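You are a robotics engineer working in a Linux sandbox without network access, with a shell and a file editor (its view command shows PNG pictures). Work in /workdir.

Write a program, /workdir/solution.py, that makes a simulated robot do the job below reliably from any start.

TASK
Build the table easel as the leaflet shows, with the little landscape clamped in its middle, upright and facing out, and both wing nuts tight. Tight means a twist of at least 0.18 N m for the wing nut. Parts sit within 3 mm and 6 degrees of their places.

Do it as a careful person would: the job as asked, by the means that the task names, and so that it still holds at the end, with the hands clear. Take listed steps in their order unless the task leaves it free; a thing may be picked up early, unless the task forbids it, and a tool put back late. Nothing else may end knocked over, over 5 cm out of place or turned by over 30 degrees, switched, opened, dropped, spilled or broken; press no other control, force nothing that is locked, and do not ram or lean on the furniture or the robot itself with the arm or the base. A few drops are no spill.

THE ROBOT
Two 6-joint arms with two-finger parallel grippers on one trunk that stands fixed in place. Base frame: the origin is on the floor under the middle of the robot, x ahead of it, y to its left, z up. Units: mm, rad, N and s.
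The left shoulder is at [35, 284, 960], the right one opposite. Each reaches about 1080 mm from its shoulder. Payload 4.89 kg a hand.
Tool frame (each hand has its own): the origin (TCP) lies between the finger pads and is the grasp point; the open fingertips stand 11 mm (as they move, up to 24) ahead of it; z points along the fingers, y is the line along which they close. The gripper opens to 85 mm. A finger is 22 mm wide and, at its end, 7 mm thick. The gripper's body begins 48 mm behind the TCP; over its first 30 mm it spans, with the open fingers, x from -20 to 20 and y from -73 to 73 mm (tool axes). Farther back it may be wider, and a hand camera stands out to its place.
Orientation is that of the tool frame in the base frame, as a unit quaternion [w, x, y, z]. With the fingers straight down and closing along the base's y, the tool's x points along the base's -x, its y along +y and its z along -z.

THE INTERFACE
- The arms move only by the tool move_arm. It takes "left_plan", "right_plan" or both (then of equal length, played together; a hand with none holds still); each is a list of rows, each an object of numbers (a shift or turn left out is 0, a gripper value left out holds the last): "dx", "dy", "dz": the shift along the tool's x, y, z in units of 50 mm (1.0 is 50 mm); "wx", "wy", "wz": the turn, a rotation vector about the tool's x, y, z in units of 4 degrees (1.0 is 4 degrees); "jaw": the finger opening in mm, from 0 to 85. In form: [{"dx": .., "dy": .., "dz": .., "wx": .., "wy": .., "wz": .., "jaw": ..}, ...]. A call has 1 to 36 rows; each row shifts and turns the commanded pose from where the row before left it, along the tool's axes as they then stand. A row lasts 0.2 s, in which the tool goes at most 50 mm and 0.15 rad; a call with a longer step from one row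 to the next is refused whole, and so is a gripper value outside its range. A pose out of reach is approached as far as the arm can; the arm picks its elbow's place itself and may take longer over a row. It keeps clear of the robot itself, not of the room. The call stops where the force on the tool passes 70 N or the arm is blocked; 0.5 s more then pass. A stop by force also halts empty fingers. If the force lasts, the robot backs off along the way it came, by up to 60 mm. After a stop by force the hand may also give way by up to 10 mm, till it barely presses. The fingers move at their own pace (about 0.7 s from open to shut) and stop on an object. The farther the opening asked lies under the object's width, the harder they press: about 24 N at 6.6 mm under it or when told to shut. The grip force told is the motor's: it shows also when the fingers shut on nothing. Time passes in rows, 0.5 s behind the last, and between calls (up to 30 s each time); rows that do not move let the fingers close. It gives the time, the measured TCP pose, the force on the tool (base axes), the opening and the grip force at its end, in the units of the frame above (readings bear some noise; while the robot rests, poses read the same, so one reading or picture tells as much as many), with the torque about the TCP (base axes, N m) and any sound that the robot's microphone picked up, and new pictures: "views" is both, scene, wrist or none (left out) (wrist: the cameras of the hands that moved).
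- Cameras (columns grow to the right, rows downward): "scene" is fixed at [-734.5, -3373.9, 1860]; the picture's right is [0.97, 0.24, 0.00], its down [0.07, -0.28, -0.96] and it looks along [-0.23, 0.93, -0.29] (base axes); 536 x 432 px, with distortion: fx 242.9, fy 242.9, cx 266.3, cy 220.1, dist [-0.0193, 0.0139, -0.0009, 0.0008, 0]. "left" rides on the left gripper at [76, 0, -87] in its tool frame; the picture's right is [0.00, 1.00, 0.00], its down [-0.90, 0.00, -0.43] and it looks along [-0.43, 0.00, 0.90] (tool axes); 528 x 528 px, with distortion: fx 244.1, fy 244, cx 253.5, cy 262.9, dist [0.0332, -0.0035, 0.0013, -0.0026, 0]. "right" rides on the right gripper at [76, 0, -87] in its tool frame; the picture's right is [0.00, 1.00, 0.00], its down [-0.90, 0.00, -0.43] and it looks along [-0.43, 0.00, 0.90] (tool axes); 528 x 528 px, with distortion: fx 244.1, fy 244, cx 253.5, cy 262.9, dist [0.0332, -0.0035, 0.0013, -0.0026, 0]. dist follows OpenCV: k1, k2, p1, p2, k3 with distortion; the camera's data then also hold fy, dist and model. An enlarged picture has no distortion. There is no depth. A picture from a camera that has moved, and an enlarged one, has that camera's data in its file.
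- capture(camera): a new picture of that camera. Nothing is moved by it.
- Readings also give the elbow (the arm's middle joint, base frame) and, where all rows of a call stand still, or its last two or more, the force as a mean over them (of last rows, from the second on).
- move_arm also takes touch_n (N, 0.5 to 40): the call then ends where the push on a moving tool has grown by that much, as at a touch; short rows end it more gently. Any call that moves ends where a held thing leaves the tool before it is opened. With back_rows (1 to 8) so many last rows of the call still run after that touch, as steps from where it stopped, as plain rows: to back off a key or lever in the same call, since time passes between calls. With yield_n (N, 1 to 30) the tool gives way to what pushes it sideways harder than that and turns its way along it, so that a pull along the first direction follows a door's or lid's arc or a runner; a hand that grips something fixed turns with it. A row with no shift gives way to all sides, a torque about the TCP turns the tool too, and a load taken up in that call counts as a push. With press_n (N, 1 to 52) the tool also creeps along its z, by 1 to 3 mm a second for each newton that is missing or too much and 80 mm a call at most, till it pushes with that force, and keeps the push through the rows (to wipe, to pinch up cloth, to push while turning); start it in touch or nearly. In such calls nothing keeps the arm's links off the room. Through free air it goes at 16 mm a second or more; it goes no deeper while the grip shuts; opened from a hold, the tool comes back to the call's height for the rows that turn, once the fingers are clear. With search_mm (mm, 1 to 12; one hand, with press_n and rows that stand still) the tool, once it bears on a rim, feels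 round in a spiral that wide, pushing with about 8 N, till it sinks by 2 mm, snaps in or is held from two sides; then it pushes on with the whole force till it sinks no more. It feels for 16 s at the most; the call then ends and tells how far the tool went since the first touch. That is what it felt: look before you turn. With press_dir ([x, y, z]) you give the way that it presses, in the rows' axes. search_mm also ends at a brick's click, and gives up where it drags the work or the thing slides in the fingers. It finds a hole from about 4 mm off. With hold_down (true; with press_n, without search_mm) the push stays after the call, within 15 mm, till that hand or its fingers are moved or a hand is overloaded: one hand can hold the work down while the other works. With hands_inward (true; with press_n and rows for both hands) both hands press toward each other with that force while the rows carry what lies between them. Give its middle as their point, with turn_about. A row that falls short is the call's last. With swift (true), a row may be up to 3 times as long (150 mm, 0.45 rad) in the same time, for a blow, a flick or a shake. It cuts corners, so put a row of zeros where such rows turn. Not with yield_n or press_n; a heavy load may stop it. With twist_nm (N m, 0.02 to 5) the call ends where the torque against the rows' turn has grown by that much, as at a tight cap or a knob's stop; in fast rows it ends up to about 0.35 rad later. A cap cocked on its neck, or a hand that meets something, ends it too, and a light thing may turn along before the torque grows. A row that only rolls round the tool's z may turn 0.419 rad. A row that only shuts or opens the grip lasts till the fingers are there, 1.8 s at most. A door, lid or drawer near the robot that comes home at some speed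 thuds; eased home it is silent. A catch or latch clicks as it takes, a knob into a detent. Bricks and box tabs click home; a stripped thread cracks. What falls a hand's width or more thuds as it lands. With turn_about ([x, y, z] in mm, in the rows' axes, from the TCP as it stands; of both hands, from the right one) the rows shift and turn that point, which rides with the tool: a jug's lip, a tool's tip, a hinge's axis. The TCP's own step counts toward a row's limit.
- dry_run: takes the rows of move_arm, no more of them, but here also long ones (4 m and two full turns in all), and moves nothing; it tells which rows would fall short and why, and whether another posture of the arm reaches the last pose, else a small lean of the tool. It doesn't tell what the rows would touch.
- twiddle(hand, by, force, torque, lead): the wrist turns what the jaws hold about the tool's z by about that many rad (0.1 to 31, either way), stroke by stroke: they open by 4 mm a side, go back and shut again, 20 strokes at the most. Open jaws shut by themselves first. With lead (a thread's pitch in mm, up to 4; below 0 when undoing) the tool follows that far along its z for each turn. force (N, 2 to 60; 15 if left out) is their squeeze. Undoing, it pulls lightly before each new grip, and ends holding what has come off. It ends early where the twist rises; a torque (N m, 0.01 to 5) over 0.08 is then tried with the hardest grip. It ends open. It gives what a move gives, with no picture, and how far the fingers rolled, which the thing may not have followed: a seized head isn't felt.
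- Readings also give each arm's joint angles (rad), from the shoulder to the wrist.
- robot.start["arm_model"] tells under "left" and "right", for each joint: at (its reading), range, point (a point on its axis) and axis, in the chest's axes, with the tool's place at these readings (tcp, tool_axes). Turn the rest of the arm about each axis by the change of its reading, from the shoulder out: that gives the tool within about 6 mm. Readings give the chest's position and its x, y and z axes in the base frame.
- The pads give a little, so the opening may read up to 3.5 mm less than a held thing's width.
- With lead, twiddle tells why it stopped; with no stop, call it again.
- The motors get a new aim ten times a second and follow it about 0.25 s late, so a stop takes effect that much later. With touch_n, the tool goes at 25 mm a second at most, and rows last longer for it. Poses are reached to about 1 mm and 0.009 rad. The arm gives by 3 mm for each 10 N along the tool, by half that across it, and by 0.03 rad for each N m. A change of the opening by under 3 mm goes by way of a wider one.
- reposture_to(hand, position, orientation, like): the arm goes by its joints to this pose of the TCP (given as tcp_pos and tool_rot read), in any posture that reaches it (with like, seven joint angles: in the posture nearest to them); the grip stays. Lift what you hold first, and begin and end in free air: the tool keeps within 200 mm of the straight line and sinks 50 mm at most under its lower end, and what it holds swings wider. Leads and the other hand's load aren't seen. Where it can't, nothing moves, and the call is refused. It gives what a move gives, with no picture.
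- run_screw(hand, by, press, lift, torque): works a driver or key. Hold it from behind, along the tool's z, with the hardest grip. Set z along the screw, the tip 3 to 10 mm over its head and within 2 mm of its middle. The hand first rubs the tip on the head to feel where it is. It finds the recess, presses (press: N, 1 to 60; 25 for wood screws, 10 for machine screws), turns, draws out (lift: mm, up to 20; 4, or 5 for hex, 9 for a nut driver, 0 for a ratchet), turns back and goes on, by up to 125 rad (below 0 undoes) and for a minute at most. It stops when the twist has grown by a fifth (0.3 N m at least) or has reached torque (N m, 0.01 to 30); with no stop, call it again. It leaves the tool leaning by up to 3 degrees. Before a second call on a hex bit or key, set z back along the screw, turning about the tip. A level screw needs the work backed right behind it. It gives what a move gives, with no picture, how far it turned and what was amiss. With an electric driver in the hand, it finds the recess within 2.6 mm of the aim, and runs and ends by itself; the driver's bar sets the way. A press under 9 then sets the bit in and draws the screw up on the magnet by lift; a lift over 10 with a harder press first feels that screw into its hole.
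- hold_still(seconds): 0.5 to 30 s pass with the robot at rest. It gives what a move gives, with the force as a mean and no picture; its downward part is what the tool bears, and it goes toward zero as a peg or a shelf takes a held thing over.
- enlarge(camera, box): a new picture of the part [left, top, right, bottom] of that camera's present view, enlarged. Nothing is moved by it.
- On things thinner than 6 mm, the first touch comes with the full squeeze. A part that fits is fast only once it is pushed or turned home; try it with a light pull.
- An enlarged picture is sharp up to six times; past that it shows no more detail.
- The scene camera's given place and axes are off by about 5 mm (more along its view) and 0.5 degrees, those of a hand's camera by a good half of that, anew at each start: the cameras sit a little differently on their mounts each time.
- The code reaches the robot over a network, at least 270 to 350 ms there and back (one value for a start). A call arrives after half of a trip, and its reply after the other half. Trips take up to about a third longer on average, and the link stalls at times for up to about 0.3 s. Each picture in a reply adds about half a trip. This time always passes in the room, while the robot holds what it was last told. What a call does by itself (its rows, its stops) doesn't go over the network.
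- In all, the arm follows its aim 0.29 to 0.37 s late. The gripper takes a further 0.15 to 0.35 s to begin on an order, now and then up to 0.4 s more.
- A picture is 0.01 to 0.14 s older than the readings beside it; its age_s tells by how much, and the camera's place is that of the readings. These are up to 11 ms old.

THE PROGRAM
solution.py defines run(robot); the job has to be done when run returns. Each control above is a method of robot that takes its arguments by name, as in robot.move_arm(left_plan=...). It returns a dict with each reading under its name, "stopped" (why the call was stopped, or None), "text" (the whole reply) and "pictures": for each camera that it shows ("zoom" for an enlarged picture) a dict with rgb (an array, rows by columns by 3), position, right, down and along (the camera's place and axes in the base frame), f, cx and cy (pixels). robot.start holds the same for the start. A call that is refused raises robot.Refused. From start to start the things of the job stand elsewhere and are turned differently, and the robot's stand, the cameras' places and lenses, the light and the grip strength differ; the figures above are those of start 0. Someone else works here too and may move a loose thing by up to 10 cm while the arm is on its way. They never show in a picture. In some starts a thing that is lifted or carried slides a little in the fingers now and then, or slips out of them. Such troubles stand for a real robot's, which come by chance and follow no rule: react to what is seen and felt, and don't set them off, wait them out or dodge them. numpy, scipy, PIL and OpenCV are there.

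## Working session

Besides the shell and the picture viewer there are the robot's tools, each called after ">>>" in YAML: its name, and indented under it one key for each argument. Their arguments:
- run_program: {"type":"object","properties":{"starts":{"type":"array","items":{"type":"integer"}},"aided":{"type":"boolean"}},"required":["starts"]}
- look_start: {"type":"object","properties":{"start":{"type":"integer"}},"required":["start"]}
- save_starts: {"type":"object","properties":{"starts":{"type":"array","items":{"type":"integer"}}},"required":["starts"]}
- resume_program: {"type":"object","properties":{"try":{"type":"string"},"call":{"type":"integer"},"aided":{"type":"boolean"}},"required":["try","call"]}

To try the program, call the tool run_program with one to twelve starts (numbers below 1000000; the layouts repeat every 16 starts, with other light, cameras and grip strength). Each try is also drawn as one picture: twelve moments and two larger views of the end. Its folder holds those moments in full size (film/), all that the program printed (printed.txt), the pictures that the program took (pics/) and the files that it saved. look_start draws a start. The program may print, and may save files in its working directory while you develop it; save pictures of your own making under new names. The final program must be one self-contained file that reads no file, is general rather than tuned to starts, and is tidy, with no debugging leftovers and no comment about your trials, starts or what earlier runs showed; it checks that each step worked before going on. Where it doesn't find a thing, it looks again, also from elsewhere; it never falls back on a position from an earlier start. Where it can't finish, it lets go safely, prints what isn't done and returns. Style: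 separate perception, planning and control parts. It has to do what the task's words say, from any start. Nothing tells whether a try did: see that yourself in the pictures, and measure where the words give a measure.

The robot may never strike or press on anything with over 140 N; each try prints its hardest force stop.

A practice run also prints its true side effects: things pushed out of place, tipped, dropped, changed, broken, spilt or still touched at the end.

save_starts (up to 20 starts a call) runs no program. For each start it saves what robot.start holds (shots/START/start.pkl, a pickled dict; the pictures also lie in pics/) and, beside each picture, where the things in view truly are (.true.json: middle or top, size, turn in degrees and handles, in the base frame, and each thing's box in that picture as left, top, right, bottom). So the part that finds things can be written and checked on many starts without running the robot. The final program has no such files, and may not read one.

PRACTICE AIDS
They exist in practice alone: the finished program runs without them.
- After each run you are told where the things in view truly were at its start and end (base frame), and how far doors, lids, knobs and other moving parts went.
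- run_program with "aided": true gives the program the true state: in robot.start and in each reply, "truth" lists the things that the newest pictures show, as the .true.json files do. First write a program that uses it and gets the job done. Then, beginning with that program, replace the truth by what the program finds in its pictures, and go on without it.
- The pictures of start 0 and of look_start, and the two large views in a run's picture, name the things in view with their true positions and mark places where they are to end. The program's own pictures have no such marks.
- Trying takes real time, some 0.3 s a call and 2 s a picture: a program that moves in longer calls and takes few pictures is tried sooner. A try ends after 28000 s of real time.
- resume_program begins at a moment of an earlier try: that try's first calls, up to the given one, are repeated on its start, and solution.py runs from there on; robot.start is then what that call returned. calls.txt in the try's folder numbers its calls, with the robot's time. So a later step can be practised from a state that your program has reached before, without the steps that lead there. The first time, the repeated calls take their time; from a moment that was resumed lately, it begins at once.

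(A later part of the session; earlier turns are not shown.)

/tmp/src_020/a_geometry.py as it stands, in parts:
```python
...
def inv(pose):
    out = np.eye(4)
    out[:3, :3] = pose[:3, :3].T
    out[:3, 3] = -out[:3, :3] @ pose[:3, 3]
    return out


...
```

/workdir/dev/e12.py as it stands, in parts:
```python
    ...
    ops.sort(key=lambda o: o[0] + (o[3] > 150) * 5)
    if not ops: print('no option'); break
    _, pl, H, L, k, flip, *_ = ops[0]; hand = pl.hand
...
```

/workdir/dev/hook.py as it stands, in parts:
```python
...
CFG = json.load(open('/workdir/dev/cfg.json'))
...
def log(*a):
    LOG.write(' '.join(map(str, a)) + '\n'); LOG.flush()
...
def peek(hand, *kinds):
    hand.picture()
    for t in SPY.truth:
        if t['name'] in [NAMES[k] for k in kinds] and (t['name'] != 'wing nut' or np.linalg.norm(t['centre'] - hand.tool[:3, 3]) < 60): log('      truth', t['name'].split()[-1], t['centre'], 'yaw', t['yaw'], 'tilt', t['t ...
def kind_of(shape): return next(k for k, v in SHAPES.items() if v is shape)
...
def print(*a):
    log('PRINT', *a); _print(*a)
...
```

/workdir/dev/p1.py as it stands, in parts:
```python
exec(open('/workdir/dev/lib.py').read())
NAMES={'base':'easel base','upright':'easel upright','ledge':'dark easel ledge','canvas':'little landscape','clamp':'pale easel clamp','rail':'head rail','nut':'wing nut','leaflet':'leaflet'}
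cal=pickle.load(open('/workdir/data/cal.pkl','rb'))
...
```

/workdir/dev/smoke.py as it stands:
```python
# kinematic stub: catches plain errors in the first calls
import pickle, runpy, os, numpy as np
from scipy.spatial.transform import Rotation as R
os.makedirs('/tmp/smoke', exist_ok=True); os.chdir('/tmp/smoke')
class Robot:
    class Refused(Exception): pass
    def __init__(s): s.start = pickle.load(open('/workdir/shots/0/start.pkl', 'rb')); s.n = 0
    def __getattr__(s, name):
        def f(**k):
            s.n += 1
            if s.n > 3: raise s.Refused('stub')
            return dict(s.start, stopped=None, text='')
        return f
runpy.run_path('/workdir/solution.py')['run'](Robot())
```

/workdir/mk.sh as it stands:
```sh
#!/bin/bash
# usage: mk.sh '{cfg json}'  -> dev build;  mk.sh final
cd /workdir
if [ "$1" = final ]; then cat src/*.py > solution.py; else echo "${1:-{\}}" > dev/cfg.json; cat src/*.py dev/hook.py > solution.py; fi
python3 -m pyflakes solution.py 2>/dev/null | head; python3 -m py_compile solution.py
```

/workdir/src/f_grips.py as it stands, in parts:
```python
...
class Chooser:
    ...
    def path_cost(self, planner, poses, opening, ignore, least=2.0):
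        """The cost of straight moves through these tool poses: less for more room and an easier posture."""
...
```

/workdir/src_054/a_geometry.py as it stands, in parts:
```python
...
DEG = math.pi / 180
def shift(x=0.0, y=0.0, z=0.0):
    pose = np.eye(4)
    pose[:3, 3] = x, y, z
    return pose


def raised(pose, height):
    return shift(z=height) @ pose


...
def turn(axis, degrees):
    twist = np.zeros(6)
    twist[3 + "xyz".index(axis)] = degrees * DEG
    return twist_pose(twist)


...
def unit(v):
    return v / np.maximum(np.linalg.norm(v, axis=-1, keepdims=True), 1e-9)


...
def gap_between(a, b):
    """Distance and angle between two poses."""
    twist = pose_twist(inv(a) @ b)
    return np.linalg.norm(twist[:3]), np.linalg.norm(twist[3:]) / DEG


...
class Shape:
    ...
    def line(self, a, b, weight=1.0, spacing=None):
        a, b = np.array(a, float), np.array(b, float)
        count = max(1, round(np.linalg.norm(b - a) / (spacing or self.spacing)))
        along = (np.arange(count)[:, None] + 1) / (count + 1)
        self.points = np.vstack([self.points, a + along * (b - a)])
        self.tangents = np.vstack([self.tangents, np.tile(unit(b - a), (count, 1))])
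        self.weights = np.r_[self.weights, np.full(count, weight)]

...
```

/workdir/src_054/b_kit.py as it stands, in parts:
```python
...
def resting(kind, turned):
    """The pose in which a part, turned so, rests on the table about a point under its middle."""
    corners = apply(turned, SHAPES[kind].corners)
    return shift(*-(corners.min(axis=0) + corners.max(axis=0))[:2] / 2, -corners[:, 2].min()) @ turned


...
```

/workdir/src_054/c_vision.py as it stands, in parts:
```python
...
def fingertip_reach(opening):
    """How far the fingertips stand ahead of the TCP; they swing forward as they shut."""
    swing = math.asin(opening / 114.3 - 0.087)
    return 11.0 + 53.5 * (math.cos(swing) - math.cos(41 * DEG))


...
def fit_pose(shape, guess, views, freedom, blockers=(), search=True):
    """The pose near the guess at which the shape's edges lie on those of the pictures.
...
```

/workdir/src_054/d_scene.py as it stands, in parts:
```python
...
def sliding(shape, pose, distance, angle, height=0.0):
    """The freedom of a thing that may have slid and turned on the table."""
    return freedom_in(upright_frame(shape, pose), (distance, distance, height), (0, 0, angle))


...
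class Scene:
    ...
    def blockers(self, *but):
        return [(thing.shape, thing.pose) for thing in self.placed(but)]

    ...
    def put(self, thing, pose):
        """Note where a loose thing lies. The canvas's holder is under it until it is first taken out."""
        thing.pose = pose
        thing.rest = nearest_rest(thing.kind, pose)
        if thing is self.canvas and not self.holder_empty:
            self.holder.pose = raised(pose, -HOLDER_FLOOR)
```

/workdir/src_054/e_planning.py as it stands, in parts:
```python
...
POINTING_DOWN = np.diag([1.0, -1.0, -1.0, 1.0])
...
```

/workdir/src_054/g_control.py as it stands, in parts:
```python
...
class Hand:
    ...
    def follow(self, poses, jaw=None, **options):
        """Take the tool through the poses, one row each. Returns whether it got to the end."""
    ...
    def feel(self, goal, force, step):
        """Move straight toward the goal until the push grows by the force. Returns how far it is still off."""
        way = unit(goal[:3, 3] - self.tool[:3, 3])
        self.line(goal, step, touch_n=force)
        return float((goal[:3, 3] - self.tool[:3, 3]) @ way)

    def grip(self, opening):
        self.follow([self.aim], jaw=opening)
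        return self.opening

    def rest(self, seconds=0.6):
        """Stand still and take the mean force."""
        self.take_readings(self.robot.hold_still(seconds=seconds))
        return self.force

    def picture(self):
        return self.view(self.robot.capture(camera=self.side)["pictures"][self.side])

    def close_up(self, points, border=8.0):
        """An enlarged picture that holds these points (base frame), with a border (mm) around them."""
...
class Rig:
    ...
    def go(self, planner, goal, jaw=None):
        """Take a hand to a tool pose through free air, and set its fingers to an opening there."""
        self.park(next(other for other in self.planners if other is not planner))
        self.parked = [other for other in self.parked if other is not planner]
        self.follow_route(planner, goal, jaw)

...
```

```bash
cd /workdir; export OMP_NUM_THREADS=1; cat > dev/e16.py <<'E'
sc = b.scene; th = sc.canvas
def truth(hand):
    hand.picture(); return [t for t in robot.truth if t['name'] == 'little landscape'][0]
def show(hand, tag):
    t = truth(hand); log('RESULT', tag, t['centre'], t['yaw'], t['tilt'], t['foot_top_z'], 'F', hand.force, 'gap', hand.opening); return t
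def arc(H, flip, tilt, span, low, rigid, push):
    pinch = (turn("x", math.asin((16 - low) / span) / DEG) @ shift(0, span / 2, 10 * abs(math.sin(tilt * DEG))) @ turn("z", flip) @ POINTING_DOWN @ turn("y", tilt) @ shift(z=-fingertip_reach(span)))
    return [H @ shift(y=push * min(a / 20, 1)) @ turn("x", -a) @ shift(0, -130, low) @ turn("x", max(a - rigid, 0)) @ pinch for a in np.arange(0, 91, 5)]
t = dict(centre=CFG['at'][:2], yaw=CFG['at'][2])
for T in CFG['tries']:
    P = dict(dict(tilt=0, span=76, low=3.0, rigid=68, push=10, pre=7, pre1=3, jaw=62, cuts=[]), **T)
    th.pose = shift(*t['centre'][:2], sc.table) @ turn('z', t['yaw']) @ resting('canvas', turn('x', 90)); sc.put(th, th.pose)
    best = []
    for pl, yaw, flip, sg in itertools.product(b.rig.planners, (0, 180), (0, 180), (1, -1)):
        if not pl.hand.calibrated: continue
        mk = lambda yaw=yaw, flip=flip, sg=sg: arc(th.pose @ inv(th.rest) @ turn('z', yaw) @ shift(y=65), flip, sg * P['tilt'], P['span'], P['low'], P['rigid'], P['push'])
        ps = mk(); best.append((b.chooser.path_cost(pl, [raised(ps[0], 45)] + ps + [raised(ps[-1], 40)], 82, [th]) + np.linalg.norm(ps[-1][:2, 3] - CFG['at'][:2]) / 10, pl, mk))
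    c, pl, mk = min(best, key=first); hand = pl.hand
    if c > 1e9: print('no option', T); continue
    b.rig.go(pl, raised(mk()[0], 45), min(P['span'] + 6, 85))
    th.pose = fit_pose(th.shape, th.pose, [hand.close_up(th.corners)], sliding(th.shape, th.pose, 2, 1, 0.5), sc.blockers(th))
    ps = mk(); hand.line(raised(ps[0], 6), 10.0)
    d = 6 - hand.feel(raised(ps[0], -9), 3.0, 1.0)
    ps = [raised(p, -d - np.interp(5 * i, (20, 65), (P['pre'], P['pre1']))) for i, p in enumerate(ps)]
    hand.line(ps[0], 2.0); hand.grip(P['jaw']); log('RESULT', T, 'd', d, 'shut', hand.force, hand.opening)
    marks = [0] + P['cuts'] + [18]
    for i, j in zip(marks, marks[1:]):
        if not hand.follow(ps[i + 1:j + 1]):
            k = int(np.argmin([gap_between(p, hand.tool)[0] for p in ps])); log('RESULT stopped at', 5 * k, hand.force, hand.opening)
            if hand.force[2] > 2 and k < j: hand.follow(ps[k + 1:j + 1])
        t = show(hand, 'tau %d' % (5 * j))
        if 88 < t['tilt'] < 92: break
    hand.line(raised(hand.aim, 12), 2.0); hand.grip(82); t = show(hand, 'end'); print(T, t['tilt'], t['centre'])
    if t['centre'][2] > 770:   # push it over again with the lower finger
        hand.line(shift(*(unit((ps[0][:3, 3] - ps[-1][:3, 3]) * (1, 1, 0)) * 48)) @ hand.aim, 6.0); hand.rest(1.0)
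    hand.line(raised(hand.aim, 60), 10.0); t = show(hand, 'reset')
    if not 88 < t['tilt'] < 92 or t['centre'][2] > 730: break
E
./mk.sh '{"state":"/workdir/runs/036_start140/state_128.pkl","script":"/workdir/dev/e16.py","at":[592,-97,127],"tries":[{},{"tilt":15},{"rigid":60},{"span":80,"jaw":66,"cuts":[4,9,13]},{"pre":5.5,"pre1":1},{"tilt":30}]}'; ls runs/036_start140/*.pkl; grep RESULT runs/036_start140/log.txt; tail -1 runs/036_start140/calls.txt
```

```text
runs/036_start140/state_127.pkl
runs/036_start140/state_30.pkl
runs/036_start140/state_47.pkl
runs/036_start140/state_74.pkl
RESULT [{'centre': [586.0, -102.0, 728.0], 'yaw': 127.0, 'tilt': 90}] [583.5 -94.9 727.3] 130.0 1 call 127
127 402.8 s capture
```

```bash
cd /workdir; ./mk.sh '{"state":"/workdir/runs/036_start140/state_127.pkl","script":"/workdir/dev/e16.py","at":[586,-102,127],"tries":[{},{"tilt":15},{"rigid":60},{"span":80,"jaw":66,"cuts":[4,9,13]},{"pre":5.5,"pre1":1},{"tilt":30}]}'
```

```text
(no output)
```

>>> resume_program:
  try: "036_start140"
  call: 127
  aided: true

```text
start 140: the program ran to its end; ended at 499 s after 54 calls; force stops 0; side effects: te picture on the floor; picture: runs/057_start140/film.png
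truly, at the start (base frame, mm): easel base middle [687.0, 57.0, 741.0], turned -41.0 degrees; easel upright middle [544.0, 123.0, 727.0], turned -44.0 degrees; easel upright middle [553.0, 218.0, 727.0], turned -46.0 degrees; dark easel ledge middle [589.0, -88.0, 735.0], turned -40.0 degrees; little landscape middle [955.0, -34.0, 791.0], turned -48.0 degrees; pale easel clamp middle [867.0, -150.0, 732.0], turned -48.0 degrees; head rail middle [762.0, -221.0, 727.0], turned -42.0 degrees; wing nut middle [734.0, -307.0, 729.0], turned -133.0 degrees; brass thumb nut middle [829.0, -349.0, 735.0], turned -45.0 degrees; brass thumb nut middle [866.0, -386.0, 735.0], turned -45.0 degrees; fittings board middle [885.0, -406.0, 728.0], turned -45.0 degrees; leaflet middle [914.0, 224.0, 853.0], turned -47.0 degrees; fibre washer middle [903.0, -423.0, 739.0], turned -45.0 degrees
truly, at the end (base frame, mm): easel base middle [687.0, 53.0, 741.0], turned -41.0 degrees; easel upright middle [646.0, 89.0, 859.0], turned -41.0 degrees; easel upright middle [728.0, 17.0, 859.0], turned -41.0 degrees; dark easel ledge middle [682.0, 46.0, 797.0], turned -41.0 degrees; little landscape middle [459.0, -224.0, 8.0], turned 130.0 degrees; pale easel clamp middle [867.0, -150.0, 732.0], turned -48.0 degrees; head rail middle [762.0, -221.0, 727.0], turned -42.0 degrees; wing nut middle [734.0, -307.0, 729.0], turned -133.0 degrees; wing nut middle [845.0, -38.0, 729.0], turned -38.0 degrees; brass thumb nut middle [829.0, -349.0, 735.0], turned -45.0 degrees; brass thumb nut middle [866.0, -386.0, 735.0], turned -45.0 degrees; canvas holder middle [956.0, -34.0, 730.0], turned -48.0 degrees
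{} 90 [579.0, -106.0, 728.0]
{'tilt': 15} 90 [570.0, -115.0, 728.0]
{'rigid': 60} 90 [518.0, -147.0, 728.0]
no option {'span': 80, 'jaw': 66, 'cuts': [4, 9, 13]}
no option {'pre': 5.5, 'pre1': 1}
{'tilt': 30} 90 [459.0, -224.0, 8.0]
calls 181 cpu 2 real 45
```

```bash
cd /workdir; grep "RESULT\|Error" runs/057_start140/log.txt | cut -c1-170
```

```text
RESULT {} d 0.4440243322957329 shut [ 1.3 -0.5 15.7] 70.8
RESULT stopped at 15 [ 0.  -0.8 -0.3] 61.9
RESULT tau 90 [579.0, -106.0, 728.0] 127.0 90 [720.0, 736.0] F [ 0.  -0.8 -0.3] gap 61.9
RESULT end [579.0, -106.0, 728.0] 127.0 90 [720.0, 736.0] F [0.1 0.1 0. ] gap 82.1
RESULT reset [579.0, -106.0, 728.0] 127.0 90 [720.0, 736.0] F [ 0.4 -0.3 -0.2] gap 82.1
RESULT {'tilt': 15} d 0.20481955274146824 shut [-1.1  1.4 15.1] 70.8
RESULT stopped at 15 [0.6 0.2 0.2] 60.1
RESULT tau 90 [570.0, -115.0, 728.0] 127.0 90 [720.0, 736.0] F [0.6 0.2 0.2] gap 60.1
RESULT end [570.0, -115.0, 728.0] 127.0 90 [720.0, 736.0] F [-0.1  0.   0.1] gap 82.1
RESULT reset [570.0, -115.0, 728.0] 127.0 90 [720.0, 736.0] F [0.2 0.  0.9] gap 82.1
RESULT {'rigid': 60} d 0.8737407862595319 shut [ 0.1  0.4 14. ] 70.3
RESULT stopped at 65 [-0.1 -0.4 -0.7] 61.8
RESULT tau 90 [518.0, -147.0, 728.0] 141.0 90 [720.0, 736.0] F [-0.1 -0.4 -0.7] gap 61.8
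RESULT end [518.0, -147.0, 728.0] 141.0 90 [720.0, 736.0] F [-0.1  0.1 -0.1] gap 82.4
RESULT reset [518.0, -147.0, 728.0] 141.0 90 [720.0, 736.0] F [0.4 0.5 0.2] gap 82.4
RESULT {'tilt': 30} d -0.6249902394384224 shut [ 3.6  0.8 17. ] 71.9
RESULT stopped at 15 [-2.7 -1.5  1.6] 62.0
RESULT tau 90 [477.0, -190.0, 698.0] 140.0 56 [649.0, 747.0] F [-2.7 -1.5  1.6] gap 62.0
RESULT end [459.0, -224.0, 8.0] 130.0 90 [0.0, 16.0] F [ 0.1 -0.2 -0.2] gap 82.7
RESULT reset [459.0, -224.0, 8.0] 130.0 90 [0.0, 16.0] F [-0.1  1.   0.2] gap 82.7
```

```bash
cd /workdir; cp -r src src_lever; cp src_054/*.py src/; diff -rq src src_054; ./mk.sh '{}'; python3 dev/smoke.py 2>&1 | tail -2
```

```text
Not done: 2 x upright not mounted; 1 x ledge not mounted; 1 x canvas not mounted; 1 x clamp not mounted; 1 x rail not mounted; 2 x nut not mounted
calls 3 cpu 1 real 0
```

>>> run_program:
  starts: [240,243,244,245,246,247,248,249,250,251,252,253]
  aided: true

```text
start 240: the program ran to its end; ended at 788 s after 298 calls; force stops 0; side effects: none; picture: runs/058_start240/film.png
truly, at the start (base frame, mm): easel base middle [694.0, 40.0, 741.0], turned -40.0 degrees; easel upright middle [537.0, 112.0, 727.0], turned -49.0 degrees; easel upright middle [448.0, 138.0, 727.0], turned -44.0 degrees; dark easel ledge middle [562.0, -71.0, 735.0], turned -30.0 degrees; little landscape middle [897.0, -72.0, 791.0], turned -56.0 degrees; pale easel clamp middle [802.0, -156.0, 732.0], turned -43.0 degrees; head rail middle [703.0, -225.0, 727.0], turned -51.0 degrees; wing nut middle [898.0, -264.0, 729.0], turned 57.0 degrees; wing nut middle [902.0, -197.0, 729.0], turned 46.0 degrees; leaflet middle [886.0, 231.0, 853.0], turned -47.0 degrees; brass thumb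 nut middle [829.0, -349.0, 735.0], turned -45.0 degrees; brass thumb nut middle [866.0, -387.0, 735.0], turned -45.0 degrees; fittings board middle [885.0, -406.0, 728.0], turned -45.0 degrees; fibre washer middle [903.0, -424.0, 739.0], turned -45.0 degrees; orange oil study middle [965.0, -348.0, 776.0], turned -45.0 degrees
truly, at the end (base frame, mm): easel base middle [695.0, 42.0, 741.0], turned -40.0 degrees; easel upright middle [653.0, 77.0, 859.0], turned -40.0 degrees; easel upright middle [737.0, 7.0, 859.0], turned -40.0 degrees; dark easel ledge middle [690.0, 36.0, 797.0], turned -40.0 degrees; little landscape middle [682.0, 27.0, 863.0], turned -40.0 degrees; pale easel clamp middle [688.0, 34.0, 933.0], turned -40.0 degrees; head rail middle [694.0, 41.0, 978.0], turned 140.0 degrees; wing nut middle [736.0, 7.0, 994.0], turned -36.0 degrees; wing nut middle [653.0, 77.0, 994.0], turned -39.0 degrees
the nut slipped out of the fingers
The easel is built.
calls 298 cpu 44 real 593

start 243: the program ran to its end; ended at 708 s after 269 calls; force stops 0; side effects: none; picture: runs/058_start243/film.png
truly, at the start (base frame, mm): easel base middle [541.0, -512.0, 741.0], turned 94.0 degrees; easel upright middle [406.0, -341.0, 727.0], turned -90.0 degrees; easel upright middle [364.0, -264.0, 727.0], turned -87.0 degrees; dark easel ledge middle [342.0, -492.0, 735.0], turned -100.0 degrees; little landscape middle [547.0, -777.0, 791.0], turned -72.0 degrees; pale easel clamp middle [437.0, -741.0, 732.0], turned -93.0 degrees; head rail middle [311.0, -695.0, 727.0], turned 86.0 degrees; wing nut middle [249.0, -798.0, 729.0], turned 80.0 degrees; wing nut middle [371.0, -705.0, 729.0], turned 122.0 degrees; brass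 thumb nut middle [289.0, -936.0, 735.0], turned -90.0 degrees; brass thumb nut middle [289.0, -883.0, 735.0], turned -90.0 degrees; fibre washer middle [289.0, -988.0, 739.0], turned -90.0 degrees; fittings board middle [289.0, -963.0, 728.0], turned -90.0 degrees; orange oil study middle [386.0, -978.0, 776.0], turned -90.0 degrees; fibre washer middle [289.0, -1038.0, 739.0], turned -90.0 degrees; green oil study middle [422.0, -978.0, 776.0], turned -90.0 degrees
truly, at the end (base frame, mm): easel base middle [541.0, -512.0, 741.0], turned 96.0 degrees; easel upright middle [546.0, -566.0, 859.0], turned 96.0 degrees; easel upright middle [536.0, -458.0, 859.0], turned -84.0 degrees; dark easel ledge middle [532.0, -513.0, 797.0], turned -84.0 degrees; little landscape middle [521.0, -513.0, 863.0], turned -84.0 degrees; pale easel clamp middle [530.0, -513.0, 933.0], turned -84.0 degrees; head rail middle [541.0, -512.0, 978.0], turned -84.0 degrees; wing nut middle [546.0, -566.0, 994.0], turned -79.0 degrees; wing nut middle [535.0, -458.0, 994.0], turned -85.0 degrees
The easel is built.
calls 269 cpu 37 real 524

start 244: the program ran to its end; ended at 495 s after 179 calls; force stops 0; side effects: none; picture: runs/058_start244/film.png
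truly, at the start (base frame, mm): easel base middle [745.0, 93.0, 741.0], turned -142.0 degrees; easel upright middle [511.0, 83.0, 727.0], turned -46.0 degrees; easel upright middle [499.0, 175.0, 727.0], turned -43.0 degrees; dark easel ledge middle [643.0, -38.0, 735.0], turned -44.0 degrees; little landscape middle [899.0, -91.0, 791.0], turned -32.0 degrees; pale easel clamp middle [845.0, -157.0, 732.0], turned -51.0 degrees; head rail middle [761.0, -217.0, 727.0], turned -47.0 degrees; wing nut middle [685.0, -292.0, 729.0], turned 22.0 degrees; leaflet middle [868.0, 288.0, 853.0], turned -45.0 degrees; brass thumb nut middle [829.0, -349.0, 735.0], turned -45.0 degrees
truly, at the end (base frame, mm): easel base middle [747.0, 95.0, 741.0], turned -142.0 degrees; easel upright middle [791.0, 129.0, 859.0], turned -142.0 degrees; easel upright middle [704.0, 61.0, 859.0], turned -142.0 degrees; dark easel ledge middle [743.0, 102.0, 797.0], turned -142.0 degrees; little landscape middle [552.0, 17.0, 728.0], turned -60.0 degrees; pale easel clamp middle [845.0, -157.0, 732.0], turned -51.0 degrees; head rail middle [761.0, -217.0, 727.0], turned -47.0 degrees; wing nut middle [912.0, -10.0, 729.0], turned 118.0 degrees; wing nut middle [685.0, -292.0, 729.0], turned 22.0 degrees
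the canvas slipped out of the fingers
no hand can get at the canvas
no hand can get at the canvas
no hand can get at the canvas
no hand can get at the canvas
no hand can get at the canvas
no hand can get at the canvas
the canvas could not be mounted
Not done: 1 x canvas not mounted; 1 x clamp not mounted; 1 x rail not mounted; 2 x nut not mounted
calls 179 cpu 136 real 462

start 245: the program ran to its end; ended at 850 s after 318 calls; force stops 0; side effects: none; picture: runs/058_start245/film.png
truly, at the start (base frame, mm): easel base middle [696.0, 44.0, 741.0], turned -41.0 degrees; easel upright middle [503.0, 71.0, 727.0], turned -42.0 degrees; easel upright middle [509.0, 207.0, 727.0], turned -40.0 degrees; dark easel ledge middle [573.0, -97.0, 735.0], turned -56.0 degrees; little landscape middle [920.0, -102.0, 791.0], turned -56.0 degrees; pale easel clamp middle [813.0, -145.0, 732.0], turned -50.0 degrees; head rail middle [765.0, -248.0, 727.0], turned -59.0 degrees; wing nut middle [885.0, -262.0, 729.0], turned -13.0 degrees; wing nut middle [751.0, -329.0, 729.0], turned -16.0 degrees; brass thumb nut middle [829.0, -349.0, 735.0], turned -45.0 degrees; brass thumb nut middle [866.0, -386.0, 735.0], turned -45.0 degrees; fittings board middle [885.0, -406.0, 728.0], turned -45.0 degrees; fibre washer middle [903.0, -423.0, 739.0], turned -45.0 degrees; orange oil study middle [965.0, -348.0, 776.0], turned -45.0 degrees; green oil study middle [990.0, -322.0, 776.0], turned -45.0 degrees; fibre washer middle [939.0, -459.0, 739.0], turned -45.0 degrees
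truly, at the end (base frame, mm): easel base middle [699.0, 40.0, 741.0], turned -47.0 degrees; easel upright middle [661.0, 80.0, 859.0], turned -47.0 degrees; easel upright middle [736.0, 0.0, 859.0], turned 133.0 degrees; dark easel ledge middle [693.0, 34.0, 797.0], turned -47.0 degrees; little landscape middle [684.0, 27.0, 863.0], turned -47.0 degrees; pale easel clamp middle [691.0, 33.0, 933.0], turned -47.0 degrees; head rail middle [698.0, 39.0, 978.0], turned 133.0 degrees; wing nut middle [661.0, 80.0, 994.0], turned -14.0 degrees; wing nut middle [735.0, 0.0, 994.0], turned 133.0 degrees
The easel is built.
calls 318 cpu 44 real 615

start 246: the program ran to its end; ended at 702 s after 269 calls; force stops 0; side effects: none; picture: runs/058_start246/film.png
truly, at the start (base frame, mm): easel base middle [700.0, 43.0, 741.0], turned -49.0 degrees; easel upright middle [522.0, 101.0, 727.0], turned -47.0 degrees; easel upright middle [511.0, 196.0, 727.0], turned -50.0 degrees; dark easel ledge middle [570.0, -55.0, 735.0], turned -52.0 degrees; little landscape middle [909.0, -76.0, 791.0], turned -26.0 degrees; pale easel clamp middle [791.0, -173.0, 732.0], turned -44.0 degrees; head rail middle [719.0, -232.0, 727.0], turned 144.0 degrees; wing nut middle [563.0, -169.0, 729.0], turned 2.0 degrees; wing nut middle [867.0, -304.0, 729.0], turned -24.0 degrees; leaflet middle [905.0, 209.0, 853.0], turned -57.0 degrees; brass thumb nut middle [829.0, -349.0, 735.0], turned -45.0 degrees; brass thumb nut middle [866.0, -386.0, 735.0], turned -45.0 degrees; fittings board middle [885.0, -406.0, 728.0], turned -45.0 degrees; fibre washer middle [903.0, -423.0, 739.0], turned -45.0 degrees; orange oil study middle [965.0, -348.0, 776.0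], turned -45.0 degrees
truly, at the end (base frame, mm): easel base middle [699.0, 40.0, 741.0], turned -49.0 degrees; easel upright middle [663.0, 81.0, 859.0], turned -49.0 degrees; easel upright middle [735.0, -1.0, 859.0], turned -49.0 degrees; dark easel ledge middle [693.0, 34.0, 797.0], turned -49.0 degrees; little landscape middle [684.0, 27.0, 863.0], turned -49.0 degrees; pale easel clamp middle [691.0, 33.0, 933.0], turned -49.0 degrees; head rail middle [698.0, 40.0, 978.0], turned -48.0 degrees; wing nut middle [663.0, 81.0, 994.0], turned 158.0 degrees; wing nut middle [735.0, -1.0, 994.0], turned 135.0 degrees
The easel is built.
calls 269 cpu 39 real 547

start 247: the program ran to its end; ended at 704 s after 260 calls; force stops 0; side effects: none; picture: runs/058_start247/film.png
truly, at the start (base frame, mm): easel base middle [684.0, 38.0, 741.0], turned -51.0 degrees; easel upright middle [552.0, 127.0, 727.0], turned -45.0 degrees; easel upright middle [523.0, 215.0, 727.0], turned -51.0 degrees; dark easel ledge middle [469.0, -66.0, 735.0], turned -45.0 degrees; little landscape middle [910.0, -63.0, 791.0], turned -44.0 degrees; pale easel clamp middle [857.0, -172.0, 732.0], turned -61.0 degrees; head rail middle [695.0, -171.0, 727.0], turned -141.0 degrees; wing nut middle [555.0, -13.0, 729.0], turned -41.0 degrees; wing nut middle [775.0, -228.0, 729.0], turned -28.0 degrees; brass thumb nut middle [829.0, -349.0, 735.0], turned -45.0 degrees; brass thumb nut middle [866.0, -386.0, 735.0], turned -45.0 degrees; fittings board middle [885.0, -406.0, 728.0], turned -45.0 degrees; fibre washer middle [903.0, -423.0, 739.0], turned -45.0 degrees; orange oil study middle [965.0, -348.0, 776.0], turned -45.0 degrees; green oil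 study middle [990.0, -322.0, 776.0], turned -45.0 degrees; purple oil study middle [1016.0, -297.0, 776.0], turned -45.0 degrees
truly, at the end (base frame, mm): easel base middle [681.0, 33.0, 741.0], turned -52.0 degrees; easel upright middle [715.0, -10.0, 859.0], turned -52.0 degrees; easel upright middle [647.0, 75.0, 859.0], turned -52.0 degrees; dark easel ledge middle [674.0, 27.0, 797.0], turned -52.0 degrees; little landscape middle [665.0, 20.0, 863.0], turned -52.0 degrees; pale easel clamp middle [672.0, 26.0, 933.0], turned -52.0 degrees; head rail middle [680.0, 32.0, 978.0], turned 129.0 degrees; wing nut middle [647.0, 75.0, 994.0], turned 177.0 degrees; wing nut middle [714.0, -11.0, 994.0], turned 128.0 degrees
The easel is built.
calls 260 cpu 40 real 550

start 248: the program ran to its end; ended at 763 s after 284 calls; force stops 0; side effects: none; picture: runs/058_start248/film.png
truly, at the start (base frame, mm): easel base middle [524.0, -506.0, 741.0], turned -91.0 degrees; easel upright middle [448.0, -367.0, 727.0], turned -90.0 degrees; easel upright middle [481.0, -297.0, 727.0], turned -99.0 degrees; dark easel ledge middle [325.0, -508.0, 735.0], turned 108.0 degrees; little landscape middle [578.0, -719.0, 791.0], turned -89.0 degrees; pale easel clamp middle [474.0, -724.0, 732.0], turned 87.0 degrees; head rail middle [376.0, -763.0, 727.0], turned -99.0 degrees; wing nut middle [316.0, -820.0, 729.0], turned 18.0 degrees; wing nut middle [302.0, -720.0, 729.0], turned 124.0 degrees; brass thumb nut middle [339.0, -936.0, 735.0], turned -90.0 degrees; brass thumb nut middle [339.0, -883.0, 735.0], turned -90.0 degrees; fibre washer middle [339.0, -988.0, 739.0], turned -90.0 degrees; fittings board middle [339.0, -963.0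, 728.0], turned -90.0 degrees; fibre washer middle [339.0, -1038.0, 739.0], turned -90.0 degrees; orange oil study middle [436.0, -978.0, 776.0], turned -90.0 degrees; green oil study middle [472.0, -978.0, 776.0], turned -90.0 degrees
truly, at the end (base frame, mm): easel base middle [524.0, -511.0, 741.0], turned -91.0 degrees; easel upright middle [525.0, -457.0, 859.0], turned -91.0 degrees; easel upright middle [523.0, -566.0, 859.0], turned -91.0 degrees; dark easel ledge middle [515.0, -511.0, 797.0], turned -91.0 degrees; little landscape middle [504.0, -511.0, 863.0], turned -91.0 degrees; pale easel clamp middle [513.0, -511.0, 933.0], turned -91.0 degrees; head rail middle [524.0, -512.0, 978.0], turned 89.0 degrees; wing nut middle [524.0, -457.0, 994.0], turned -92.0 degrees; wing nut middle [523.0, -566.0, 994.0], turned 98.0 degrees
The easel is built.
calls 284 cpu 37 real 567

start 249: the program ran to its end; ended at 964 s after 343 calls; force stops 0; side effects: none; picture: runs/058_start249/film.png
truly, at the start (base frame, mm): easel base middle [682.0, 34.0, 741.0], turned 31.0 degrees; easel upright middle [520.0, 90.0, 727.0], turned -42.0 degrees; easel upright middle [493.0, 147.0, 727.0], turned -44.0 degrees; dark easel ledge middle [545.0, -105.0, 735.0], turned -42.0 degrees; little landscape middle [934.0, -91.0, 791.0], turned -39.0 degrees; pale easel clamp middle [860.0, -176.0, 732.0], turned 126.0 degrees; head rail middle [780.0, -218.0, 727.0], turned -47.0 degrees; wing nut middle [719.0, -319.0, 729.0], turned -54.0 degrees; wing nut middle [652.0, -208.0, 729.0], turned 111.0 degrees; leaflet middle [874.0, 175.0, 853.0], turned -45.0 degrees; brass thumb nut middle [829.0, -349.0, 735.0], turned -45.0 degrees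; brass thumb nut middle [866.0, -386.0, 735.0], turned -45.0 degrees; fittings board middle [885.0, -406.0, 728.0], turned -45.0 degrees; orange oil study middle [965.0, -348.0, 776.0], turned -45.0 degrees; fibre washer middle [903.0, -423.0, 739.0], turned -45.0 degrees; green oil study middle [990.0, -322.0, 776.0], turned -45.0 degrees
truly, at the end (base frame, mm): easel base middle [683.0, 32.0, 741.0], turned 31.0 degrees; easel upright middle [729.0, 61.0, 859.0], turned -149.0 degrees; easel upright middle [635.0, 5.0, 859.0], turned -149.0 degrees; dark easel ledge middle [678.0, 40.0, 797.0], turned -149.0 degrees; little landscape middle [673.0, 51.0, 862.0], turned -149.0 degrees; pale easel clamp middle [677.0, 42.0, 933.0], turned -149.0 degrees; head rail middle [682.0, 34.0, 978.0], turned 31.0 degrees; wing nut middle [729.0, 62.0, 994.0], turned -22.0 degrees; wing nut middle [635.0, 6.0, 994.0], turned -14.0 degrees
the upright slipped out of the fingers
The easel is built.
calls 343 cpu 86 real 687

start 250: the program ran to its end; ended at 787 s after 288 calls; force stops 0; side effects: none; picture: runs/058_start250/film.png
truly, at the start (base frame, mm): easel base middle [691.0, 38.0, 741.0], turned -36.0 degrees; easel upright middle [544.0, 121.0, 727.0], turned -46.0 degrees; easel upright middle [544.0, 223.0, 727.0], turned -41.0 degrees; dark easel ledge middle [555.0, -95.0, 735.0], turned 140.0 degrees; little landscape middle [930.0, -62.0, 791.0], turned -38.0 degrees; pale easel clamp middle [812.0, -142.0, 732.0], turned -45.0 degrees; head rail middle [777.0, -249.0, 727.0], turned -65.0 degrees; wing nut middle [835.0, -65.0, 729.0], turned -88.0 degrees; wing nut middle [656.0, -247.0, 729.0], turned 67.0 degrees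; brass thumb nut middle [829.0, -349.0, 735.0], turned -45.0 degrees; brass thumb nut middle [866.0, -387.0, 735.0], turned -45.0 degrees; fittings board middle [885.0, -406.0, 728.0], turned -45.0 degrees; fibre washer middle [903.0, -424.0, 739.0], turned -45.0 degrees; orange oil study middle [965.0, -348.0, 776.0], turned -45.0 degrees; green oil study middle [990.0, -322.0, 776.0], turned -45.0 degrees; fibre washer middle [938.0, -459.0, 739.0], turned -45.0 degrees
truly, at the end (base frame, mm): easel base middle [692.0, 37.0, 741.0], turned -36.0 degrees; easel upright middle [736.0, 5.0, 859.0], turned -36.0 degrees; easel upright middle [648.0, 68.0, 859.0], turned -36.0 degrees; dark easel ledge middle [687.0, 29.0, 797.0], turned -36.0 degrees; little landscape middle [679.0, 21.0, 863.0], turned -36.0 degrees; pale easel clamp middle [686.0, 28.0, 933.0], turned -36.0 degrees; head rail middle [692.0, 37.0, 978.0], turned 145.0 degrees; wing nut middle [736.0, 5.0, 994.0], turned -30.0 degrees; wing nut middle [648.0, 68.0, 994.0], turned -40.0 degrees
The easel is built.
calls 288 cpu 49 real 611

start 251: the program ran to its end; ended at 821 s after 297 calls; force stops 0; side effects: none; picture: runs/058_start251/film.png
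truly, at the start (base frame, mm): easel base middle [449.0, -446.0, 741.0], turned -88.0 degrees; easel upright middle [401.0, -296.0, 727.0], turned -89.0 degrees; easel upright middle [460.0, -232.0, 727.0], turned -89.0 degrees; dark easel ledge middle [245.0, -440.0, 735.0], turned -88.0 degrees; little landscape middle [596.0, -621.0, 791.0], turned -80.0 degrees; pale easel clamp middle [458.0, -715.0, 732.0], turned -76.0 degrees; head rail middle [317.0, -714.0, 727.0], turned -104.0 degrees; wing nut middle [319.0, -595.0, 729.0], turned 161.0 degrees; wing nut middle [231.0, -733.0, 729.0], turned 144.0 degrees; fibre washer middle [289.0, -938.0, 739.0], turned -90.0 degrees; brass thumb nut middle [289.0, -886.0, 735.0], turned -90.0 degrees; fibre washer middle [289.0, -988.0, 739.0], turned -90.0 degrees; fittings board middle [289.0, -913.0, 728.0], turned -90.0 degrees; orange oil study middle [386.0, -928.0, 776.0], turned -90.0 degrees; brass thumb nut middle [289.0, -833.0, 735.0], turned -90.0 degrees; green oil study middle [422.0, -928.0, 776.0], turned -90.0 degrees
truly, at the end (base frame, mm): easel base middle [451.0, -445.0, 741.0], turned -89.0 degrees; easel upright middle [452.0, -500.0, 859.0], turned 91.0 degrees; easel upright middle [451.0, -391.0, 859.0], turned -89.0 degrees; dark easel ledge middle [443.0, -445.0, 797.0], turned -89.0 degrees; little landscape middle [431.0, -445.0, 863.0], turned -89.0 degrees; pale easel clamp middle [441.0, -446.0, 933.0], turned -89.0 degrees; head rail middle [453.0, -446.0, 978.0], turned 91.0 degrees; wing nut middle [451.0, -391.0, 994.0], turned -178.0 degrees; wing nut middle [453.0, -500.0, 994.0], turned -87.0 degrees
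The easel is built.
calls 297 cpu 51 real 600

start 252: the program ran to its end; ended at 947 s after 353 calls; force stops 0; side effects: none; picture: runs/058_start252/film.png
truly, at the start (base frame, mm): easel base middle [687.0, 57.0, 741.0], turned -41.0 degrees; easel upright middle [544.0, 123.0, 727.0], turned -44.0 degrees; easel upright middle [553.0, 218.0, 727.0], turned -46.0 degrees; dark easel ledge middle [589.0, -88.0, 735.0], turned -40.0 degrees; little landscape middle [955.0, -35.0, 791.0], turned -48.0 degrees; pale easel clamp middle [867.0, -150.0, 732.0], turned -48.0 degrees; head rail middle [762.0, -221.0, 727.0], turned -42.0 degrees; wing nut middle [734.0, -307.0, 729.0], turned -133.0 degrees; wing nut middle [845.0, -39.0, 729.0], turned -38.0 degrees; brass thumb nut middle [829.0, -349.0, 735.0], turned -45.0 degrees; leaflet middle [914.0, 223.0, 853.0], turned -47.0 degrees; brass thumb nut middle [866.0, -387.0, 735.0], turned -45.0 degrees; fittings board middle [885.0, -406.0, 728.0], turned -45.0 degrees; orange oil study middle [965.0, -348.0, 776.0], turned -45.0 degrees; fibre washer middle [903.0, -424.0, 739.0], turned -45.0 degrees; green oil study middle [990.0, -322.0, 776.0], turned -45.0 degrees
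truly, at the end (base frame, mm): easel base middle [685.0, 58.0, 741.0], turned -41.0 degrees; easel upright middle [644.0, 94.0, 859.0], turned 139.0 degrees; easel upright middle [727.0, 22.0, 859.0], turned 139.0 degrees; dark easel ledge middle [680.0, 51.0, 797.0], turned -41.0 degrees; little landscape middle [671.0, 44.0, 863.0], turned -41.0 degrees; pale easel clamp middle [678.0, 50.0, 933.0], turned -41.0 degrees; head rail middle [685.0, 56.0, 978.0], turned 139.0 degrees; wing nut middle [726.0, 21.0, 994.0], turned 138.0 degrees; wing nut middle [643.0, 94.0, 994.0], turned 109.0 degrees
The easel is built.
calls 353 cpu 60 real 686

start 253: the program ran to its end; ended at 870 s after 313 calls; force stops 0; side effects: none; picture: runs/058_start253/film.png
truly, at the start (base frame, mm): easel base middle [706.0, 46.0, 741.0], turned 32.0 degrees; easel upright middle [560.0, 125.0, 727.0], turned -43.0 degrees; easel upright middle [445.0, 139.0, 727.0], turned -46.0 degrees; dark easel ledge middle [582.0, -123.0, 735.0], turned -41.0 degrees; little landscape middle [942.0, -65.0, 791.0], turned -33.0 degrees; pale easel clamp middle [825.0, -162.0, 732.0], turned -46.0 degrees; head rail middle [745.0, -244.0, 727.0], turned -49.0 degrees; wing nut middle [704.0, -284.0, 729.0], turned -158.0 degrees; wing nut middle [751.0, -368.0, 729.0], turned -27.0 degrees; brass thumb nut middle [829.0, -349.0, 735.0], turned -45.0 degrees; brass thumb nut middle [866.0, -386.0, 735.0], turned -45.0 degrees; leaflet middle [875.0, 244.0, 853.0], turned -40.0 degrees; fittings board middle [885.0, -406.0, 728.0], turned -45.0 degrees; fibre washer middle [903.0, -423.0, 739.0], turned -45.0 degrees; orange oil study middle [965.0, -348.0,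 776.0], turned -45.0 degrees; green oil study middle [990.0, -322.0, 776.0], turned -45.0 degrees
truly, at the end (base frame, mm): easel base middle [706.0, 47.0, 741.0], turned 32.0 degrees; easel upright middle [752.0, 77.0, 859.0], turned -148.0 degrees; easel upright middle [659.0, 19.0, 859.0], turned 32.0 degrees; dark easel ledge middle [701.0, 55.0, 797.0], turned -148.0 degrees; little landscape middle [695.0, 65.0, 862.0], turned -148.0 degrees; pale easel clamp middle [700.0, 57.0, 932.0], turned -148.0 degrees; head rail middle [705.0, 48.0, 978.0], turned 31.0 degrees; wing nut middle [752.0, 77.0, 994.0], turned -48.0 degrees; wing nut middle [659.0, 20.0, 994.0], turned 152.0 degrees
The easel is built.
calls 313 cpu 46 real 604
```

```bash
cd /workdir; sed -n 7,32p src/c_vision.py; grep -B12 -A3 "PRINT the canvas slipped" runs/058_start244/log.txt | cut -c1-200; grep -B6 -A2 "PRINT the canvas slipped" runs/053_start233/log.txt | cut -c1-200; ls runs/058_start244/*.pkl; cat dev/p8.py
```

```text
def fingertip_reach(opening):
    """How far the fingertips stand ahead of the TCP; they swing forward as they shut."""
    swing = math.asin(opening / 114.3 - 0.087)
    return 11.0 + 53.5 * (math.cos(swing) - math.cos(41 * DEG))


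def gripper_shape(opening):
    """What of the gripper can come between its own camera and the work, in the tool frame."""
    shape = Shape()
    tip, pad = fingertip_reach(opening), opening / 2
    shape.solid(box_corners((-20, 20), (-36, 36), (-100, -54)))
    for side in (-1, 1):
        shape.solid(np.vstack([box_corners((-11, 11), (side * pad, side * (pad + 7)), (tip,)),
                               box_corners((-11, 11), (side * pad, side * (pad + 14)), (tip - 8, tip - 38))]))
        shape.solid(np.vstack([box_corners((-19, 19), (side * pad, side * (pad + 30)), (tip - 36,)),
                               box_corners((-19, 19), (side * 6, side * 72), (-80,))]))
    return shape


class Mount:
    """Where a hand's camera sits: as the robot gives it, and the correction found for it."""

    def __init__(self, tool, picture):
        self.given = inv(tool) @ self.given_pose(picture)
        self.correction = np.eye(4)
        self.lens = picture
> approach canvas
  #100 t269 move_arm {'left_plan': 12}  tcp [600.6  16.3 893.5] F [-0.8 -0.1  0.6] T [ 2.  4. -1.] gap 32.0  
     EXTRA {'1.85 times; it has an f, cx and cy of its own': ''}
    fit canvas moved [-1. -0. -0.  0.  0.  0.] agree 0.54 vs truth [0.2 0.4 0.4] yaw -0.1 tilt 0.0/0
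> grasp canvas
  #102 t271 move_arm {'left_plan': 1}  tcp [601.3  15.7 885.1] F [-0.2  0.4 -0.1] T [-1.  2.  1.] gap 32.0  
  #103 t274 move_arm {'left_plan': 10, 'touch_n': 5.0}  tcp [601.3  16.2 849. ] F [-0.2  1.5 -0.2] T [-2.  3. -2.] gap 32.0  
  #104 t276 move_arm {'left_plan': 1} [0.0] tcp [601.1  16.1 849.2] F [-0.2  0.2  0.2] T [-3. -1.  0.] gap 15.9  
  #105 t278 move_arm {'left_plan': 5}  tcp [600.6  15.5 888.4] F [ 0.2  0.1 -0.4] T [ 2. -1.  0.] gap 15.9  
> insert
  #106 t281 move_arm {'left_plan': 36}  tcp [ 653.7   58.7 1074.3] F [ 0.5 -0.5  0.4] T [ 1. -2.  1.] gap 0.0 stopped in row 11 (left hand): the held thing left the tool; the commanded pose is now the
     EXTRA {'stopped in row 11 (left hand)': 'the held thing left the tool; the commanded pose is now the measured one'}
PRINT the canvas slipped out of the fingers
      truth landscape [552.0, 17.0, 728.0] yaw -60.0 tilt 90 foot 720.0
> recover
  #108 t283 move_arm {'left_plan': 1} [32.0] tcp [ 652.9   58.3 1074.5] F [ 0.2 -0.1  0.7] T [-2.  0. -1.] gap 32.0  
  #104 t289 move_arm {'right_plan': 9, 'touch_n': 5.0}  tcp [534.4 -29.  847.4] F [-0.5  0.1 -0.1] T [ 0. -2. -5.] gap 31.9  
  #105 t291 move_arm {'right_plan': 1} [0.0] tcp [534.5 -29.  847.5] F [ 0.7 -0.2 -0.1] T [ 4. -1. -2.] gap 16.0  
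  #106 t293 move_arm {'right_plan': 6}  tcp [535.2 -28.3 888.4] F [-0.8 -0.7 -0.9] T [-2. -1. -1.] gap 16.0  
> insert
  #107 t298 move_arm {'right_plan': 36}  tcp [ 525.6  -38.3 1228.2] F [ 0.1 -0.4  0.4] T [ 4.  2. -2.] gap 0.0 stopped in row 20 (right hand): the held thing left the tool; the commanded pose is now t
     EXTRA {'stopped in row 20 (right hand)': 'the held thing left the tool; the commanded pose is now the measured one'}
PRINT the canvas slipped out of the fingers
      truth landscape [447.0, 78.0, 728.0] yaw -121.0 tilt 90 foot 720.0
> recover
runs/058_start244/state_179.pkl
runs/058_start244/state_30.pkl
runs/058_start244/state_48.pkl
runs/058_start244/state_65.pkl
runs/058_start244/state_83.pkl
# random layouts through the planner
src=open('/workdir/dev/p1.py').read().split("if __name__")[0]; exec(src)
ref=offline_state('/workdir/runs/051_start227/state_26.pkl').scene
F0=shift(289,-963,0)@turn('z',-90)
clut=apply(inv(F0),np.c_[ref.clutter.data,0*ref.clutter.data[:,0]])
upyaw=heading(inv(F0)@ref.of_kind('upright')[0].pose@inv(RESTS['upright'][0]))
def layout(seed):
    r=np.random.default_rng(seed); U=r.uniform
    head=r.choice([45,90]); xy=(-913,-339) if head==45 and r.random()<.7 else (r.choice([-913,-963]),r.choice([-239,-289,-339]) if head==90 else r.choice([-339,-289]))
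    F=inv(shift(*xy,0)@turn('z',head))
    def yaw(s,flip,anyp): 
        u=r.random(); return U(0,360) if u<anyp else U(-s,s)+180*(u<anyp+flip)
    D={'leaflet':lambda:(U(-470,-415),U(400,495),U(-12,8)),'base':lambda:(U(-470,-440),U(160,255),yaw(7,.15,.4)),
       'upright':lambda:(r.choice([-610,-685])+U(-20,20),U(65,200),upyaw+U(-9,9)),'ledge':lambda:(U(-535,-355),U(-55,55),yaw(22,.2,0)),
       'canvas':lambda:(U(-295,-185),U(235,315),yaw(20,FLIPC,0)),'clamp':lambda:(U(-250,-175),U(95,170),yaw(26,.2,.1)),
       'rail':lambda:(U(-305,-195),U(-55,60),yaw(15,.2,.3)),'nut':lambda:(U(-520,-80),U(-70,240),U(0,360))}
    while True:
        sc=Scene(1000,1000); sc.table=720.; sc.clutter=cKDTree(apply(F,clut)[:,:2]); desc={}
        for kind in D:
            for t in sc.of_kind(kind):
                for _ in range(60):
                    x,y,a=D[kind](); p=F@shift(x,y,720)@turn('z',a)@(shift(z=HOLDER_FLOOR) if kind=='canvas' else RESTS[kind][0])
                    pts=carried(p[None],shape_spheres(t.shape)); pts[...,2]=np.minimum(pts[...,2],727); cl,sc.clutter=sc.clutter,None
                    g=sc.gaps(pts,['table']).min(); sc.clutter=cl
                    if kind=='nut' and (np.abs((inv(sc.base.pose)@p)[:2,3])<(120,106)).all(): continue
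                    if g>GAP+(18 if kind=='canvas' else 0): sc.put(t,p); desc[kind]=(round(x),round(y),round(a)); break
        if all(t.pose is not None for t in sc.things): break
    sc.mark_ground(); print('#',seed,head,tuple(map(int,xy)),'base',desc['base'],'leaf',desc['leaflet'],end=' '); return sc
GAP=20; FLIPC=0.1
if __name__=='__main__':
    if sys.argv[1]=='gaps':
        for s in range(14):
            sc=scene_of(s); sc.clutter=None; sc.wall=None; o=[]
            for t in sc.things:
                if t.kind in('canvas',): continue
                pts=carried(t.pose[None],shape_spheres(t.shape)); o.append(round(sc.gaps(pts,['table',t,sc.canvas]).min()))
            print(s,o)
    else:
        scene_of=layout; _rig=rig; rig=lambda s,sc:_rig(0,sc)
        for seed in range(int(sys.argv[1]),int(sys.argv[2])): play(seed,routes=True)
```

```bash
cd /workdir; cat dev/p1.py
```

```text
exec(open('/workdir/dev/lib.py').read())
NAMES={'base':'easel base','upright':'easel upright','ledge':'dark easel ledge','canvas':'little landscape','clamp':'pale easel clamp','rail':'head rail','nut':'wing nut','leaflet':'leaflet'}
cal=pickle.load(open('/workdir/data/cal.pkl','rb'))
import os
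def scene_of(s):
    f=f'/workdir/data/scene{s}.pkl'
    sc=Scene(1000,1000)
    if not os.path.exists(f):
        d,m,w,z=load_survey(s); m.correction=cal[s][0]; base=cal[s][1]; m.table_colour=table_colour(w,base[:3,3],720)
        sc.table=base[2,3]; sc.base.pose=base
        lost=sc.find([t for t in sc.things if t.kind!='holder'],w,base[:3,3],520); sc.map_clutter(w)
        print('lost',[t.kind for t in lost],'leaflet',sc.leaflet.pose[:3,3],heading(sc.leaflet.pose),'canvas',heading(sc.canvas.pose))
        pickle.dump((sc.table,[t.pose for t in sc.things],sc.clutter),open(f,'wb'))
    sc.table,poses,sc.clutter=pickle.load(open(f,'rb'))
    for t,p in zip(sc.things,poses): t.pose=p
    sc.mark_ground(); return sc
class R: pass
def rig(s,sc):
    r=R(); r.start=pickle.load(open(f'/workdir/shots/{s}/start.pkl','rb'))
    hands=[Hand(r,'left'),Hand(r,'right')]; hands[1].calibrated=True
    return [Planner(hands[0],hands[1],sc),Planner(hands[1],hands[0],sc)]
def play(s,flip=0,routes=False):
        sc=scene_of(s); pl=rig(s,sc); ch=Chooser(sc,pl); t0=time.time(); sc.face_out()
        sc.base.pose=sc.base.pose@turn('z',flip); out=f'{s} {flip}: '; worst=999
        for p in pl: p.hand.joints=p.PARKED; p.hand.aim=p.arm.tool(p.PARKED)
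        for kind in ORDER:
            for k in range(6):
                if not any(t.seat is None for t in sc.of_kind(kind)): break
                th,c=ch.next_carry(kind)
                if c is None:
                    out+=kind[:3].upper()+' NONE | '; th.seat=sc.open_seats(kind)[0]; th.pose=sc.base.pose@th.seat; continue
                tool=th.pose@c.grip.tip@c.grip.pose; p=c.planner
                out+='%s %s %.1f t%.0f%s| '%(kind[:3],p.hand.side[0],c.cost,pose_slant(tool),' RELAY' if c.seat is None else '')
                p.hand.calibrated=True
                goal=c.goal if c.seat is None else sc.base.pose@c.seat
                for q in (p.arm.solve(tool),p.arm.solve(goal@c.grip.pose)):
                    worst=min(worst,sphere_gaps(p.arm.spheres(q)[None],p.other.arm.spheres(p.PARKED)[None])[0])
                if routes:
                    t1=time.time(); p.other.joints=p.PARKED; p.other.aim=p.other.arm.tool(p.PARKED)
                    if p.route(tool@shift(z=-STANDOFF),round(c.grip.opening)) is None: out+='NOROUTE1 '
                    p.hand.aim=raised(tool,LIFT); p.hand.joints=p.arm.solve(p.hand.aim); th.pose=None
                    g=raised(goal,LIFT) if c.seat is None else goal@entry_stages(kind,c.seat)[0]
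                    p.hand.load,p.hand.hold,p.hand.opening=th,c.grip,c.grip.width; r=p.route(g@c.grip.pose); p.hand.load,p.hand.opening=None,c.grip.opening
                    if r is None: out+='NOROUTE2 '
                    if time.time()-t1>6: out+='(%.0fs) '%(time.time()-t1)
                    p.hand.aim=ch.retreat(p,th,goal@c.grip.pose,c.grip.opening)[1]; p.hand.joints=p.arm.solve(p.hand.aim)
                sc.holder_empty|=th is sc.canvas
                th.pose,th.seat=goal,c.seat
                if kind=='canvas' and c.seat is not None:
                    o=p.view_poses(th.middle,(300,380,460),(35,50),heading(th.pose)+np.array([-125,-90,-55,55,90,125])); o=sorted(o,key=lambda o:p.travel(o[1])); out+='[face %d %s] '%(len(o),o and p.route(o[0][0]) is not None)
        print(out,'other %.0f'%worst,round(time.time()-t0),flush=True)
if __name__=='__main__':
  for s in map(int,sys.argv[2:]): play(s,routes='r' in sys.argv[1],flip=180*('f' in sys.argv[1]))
```

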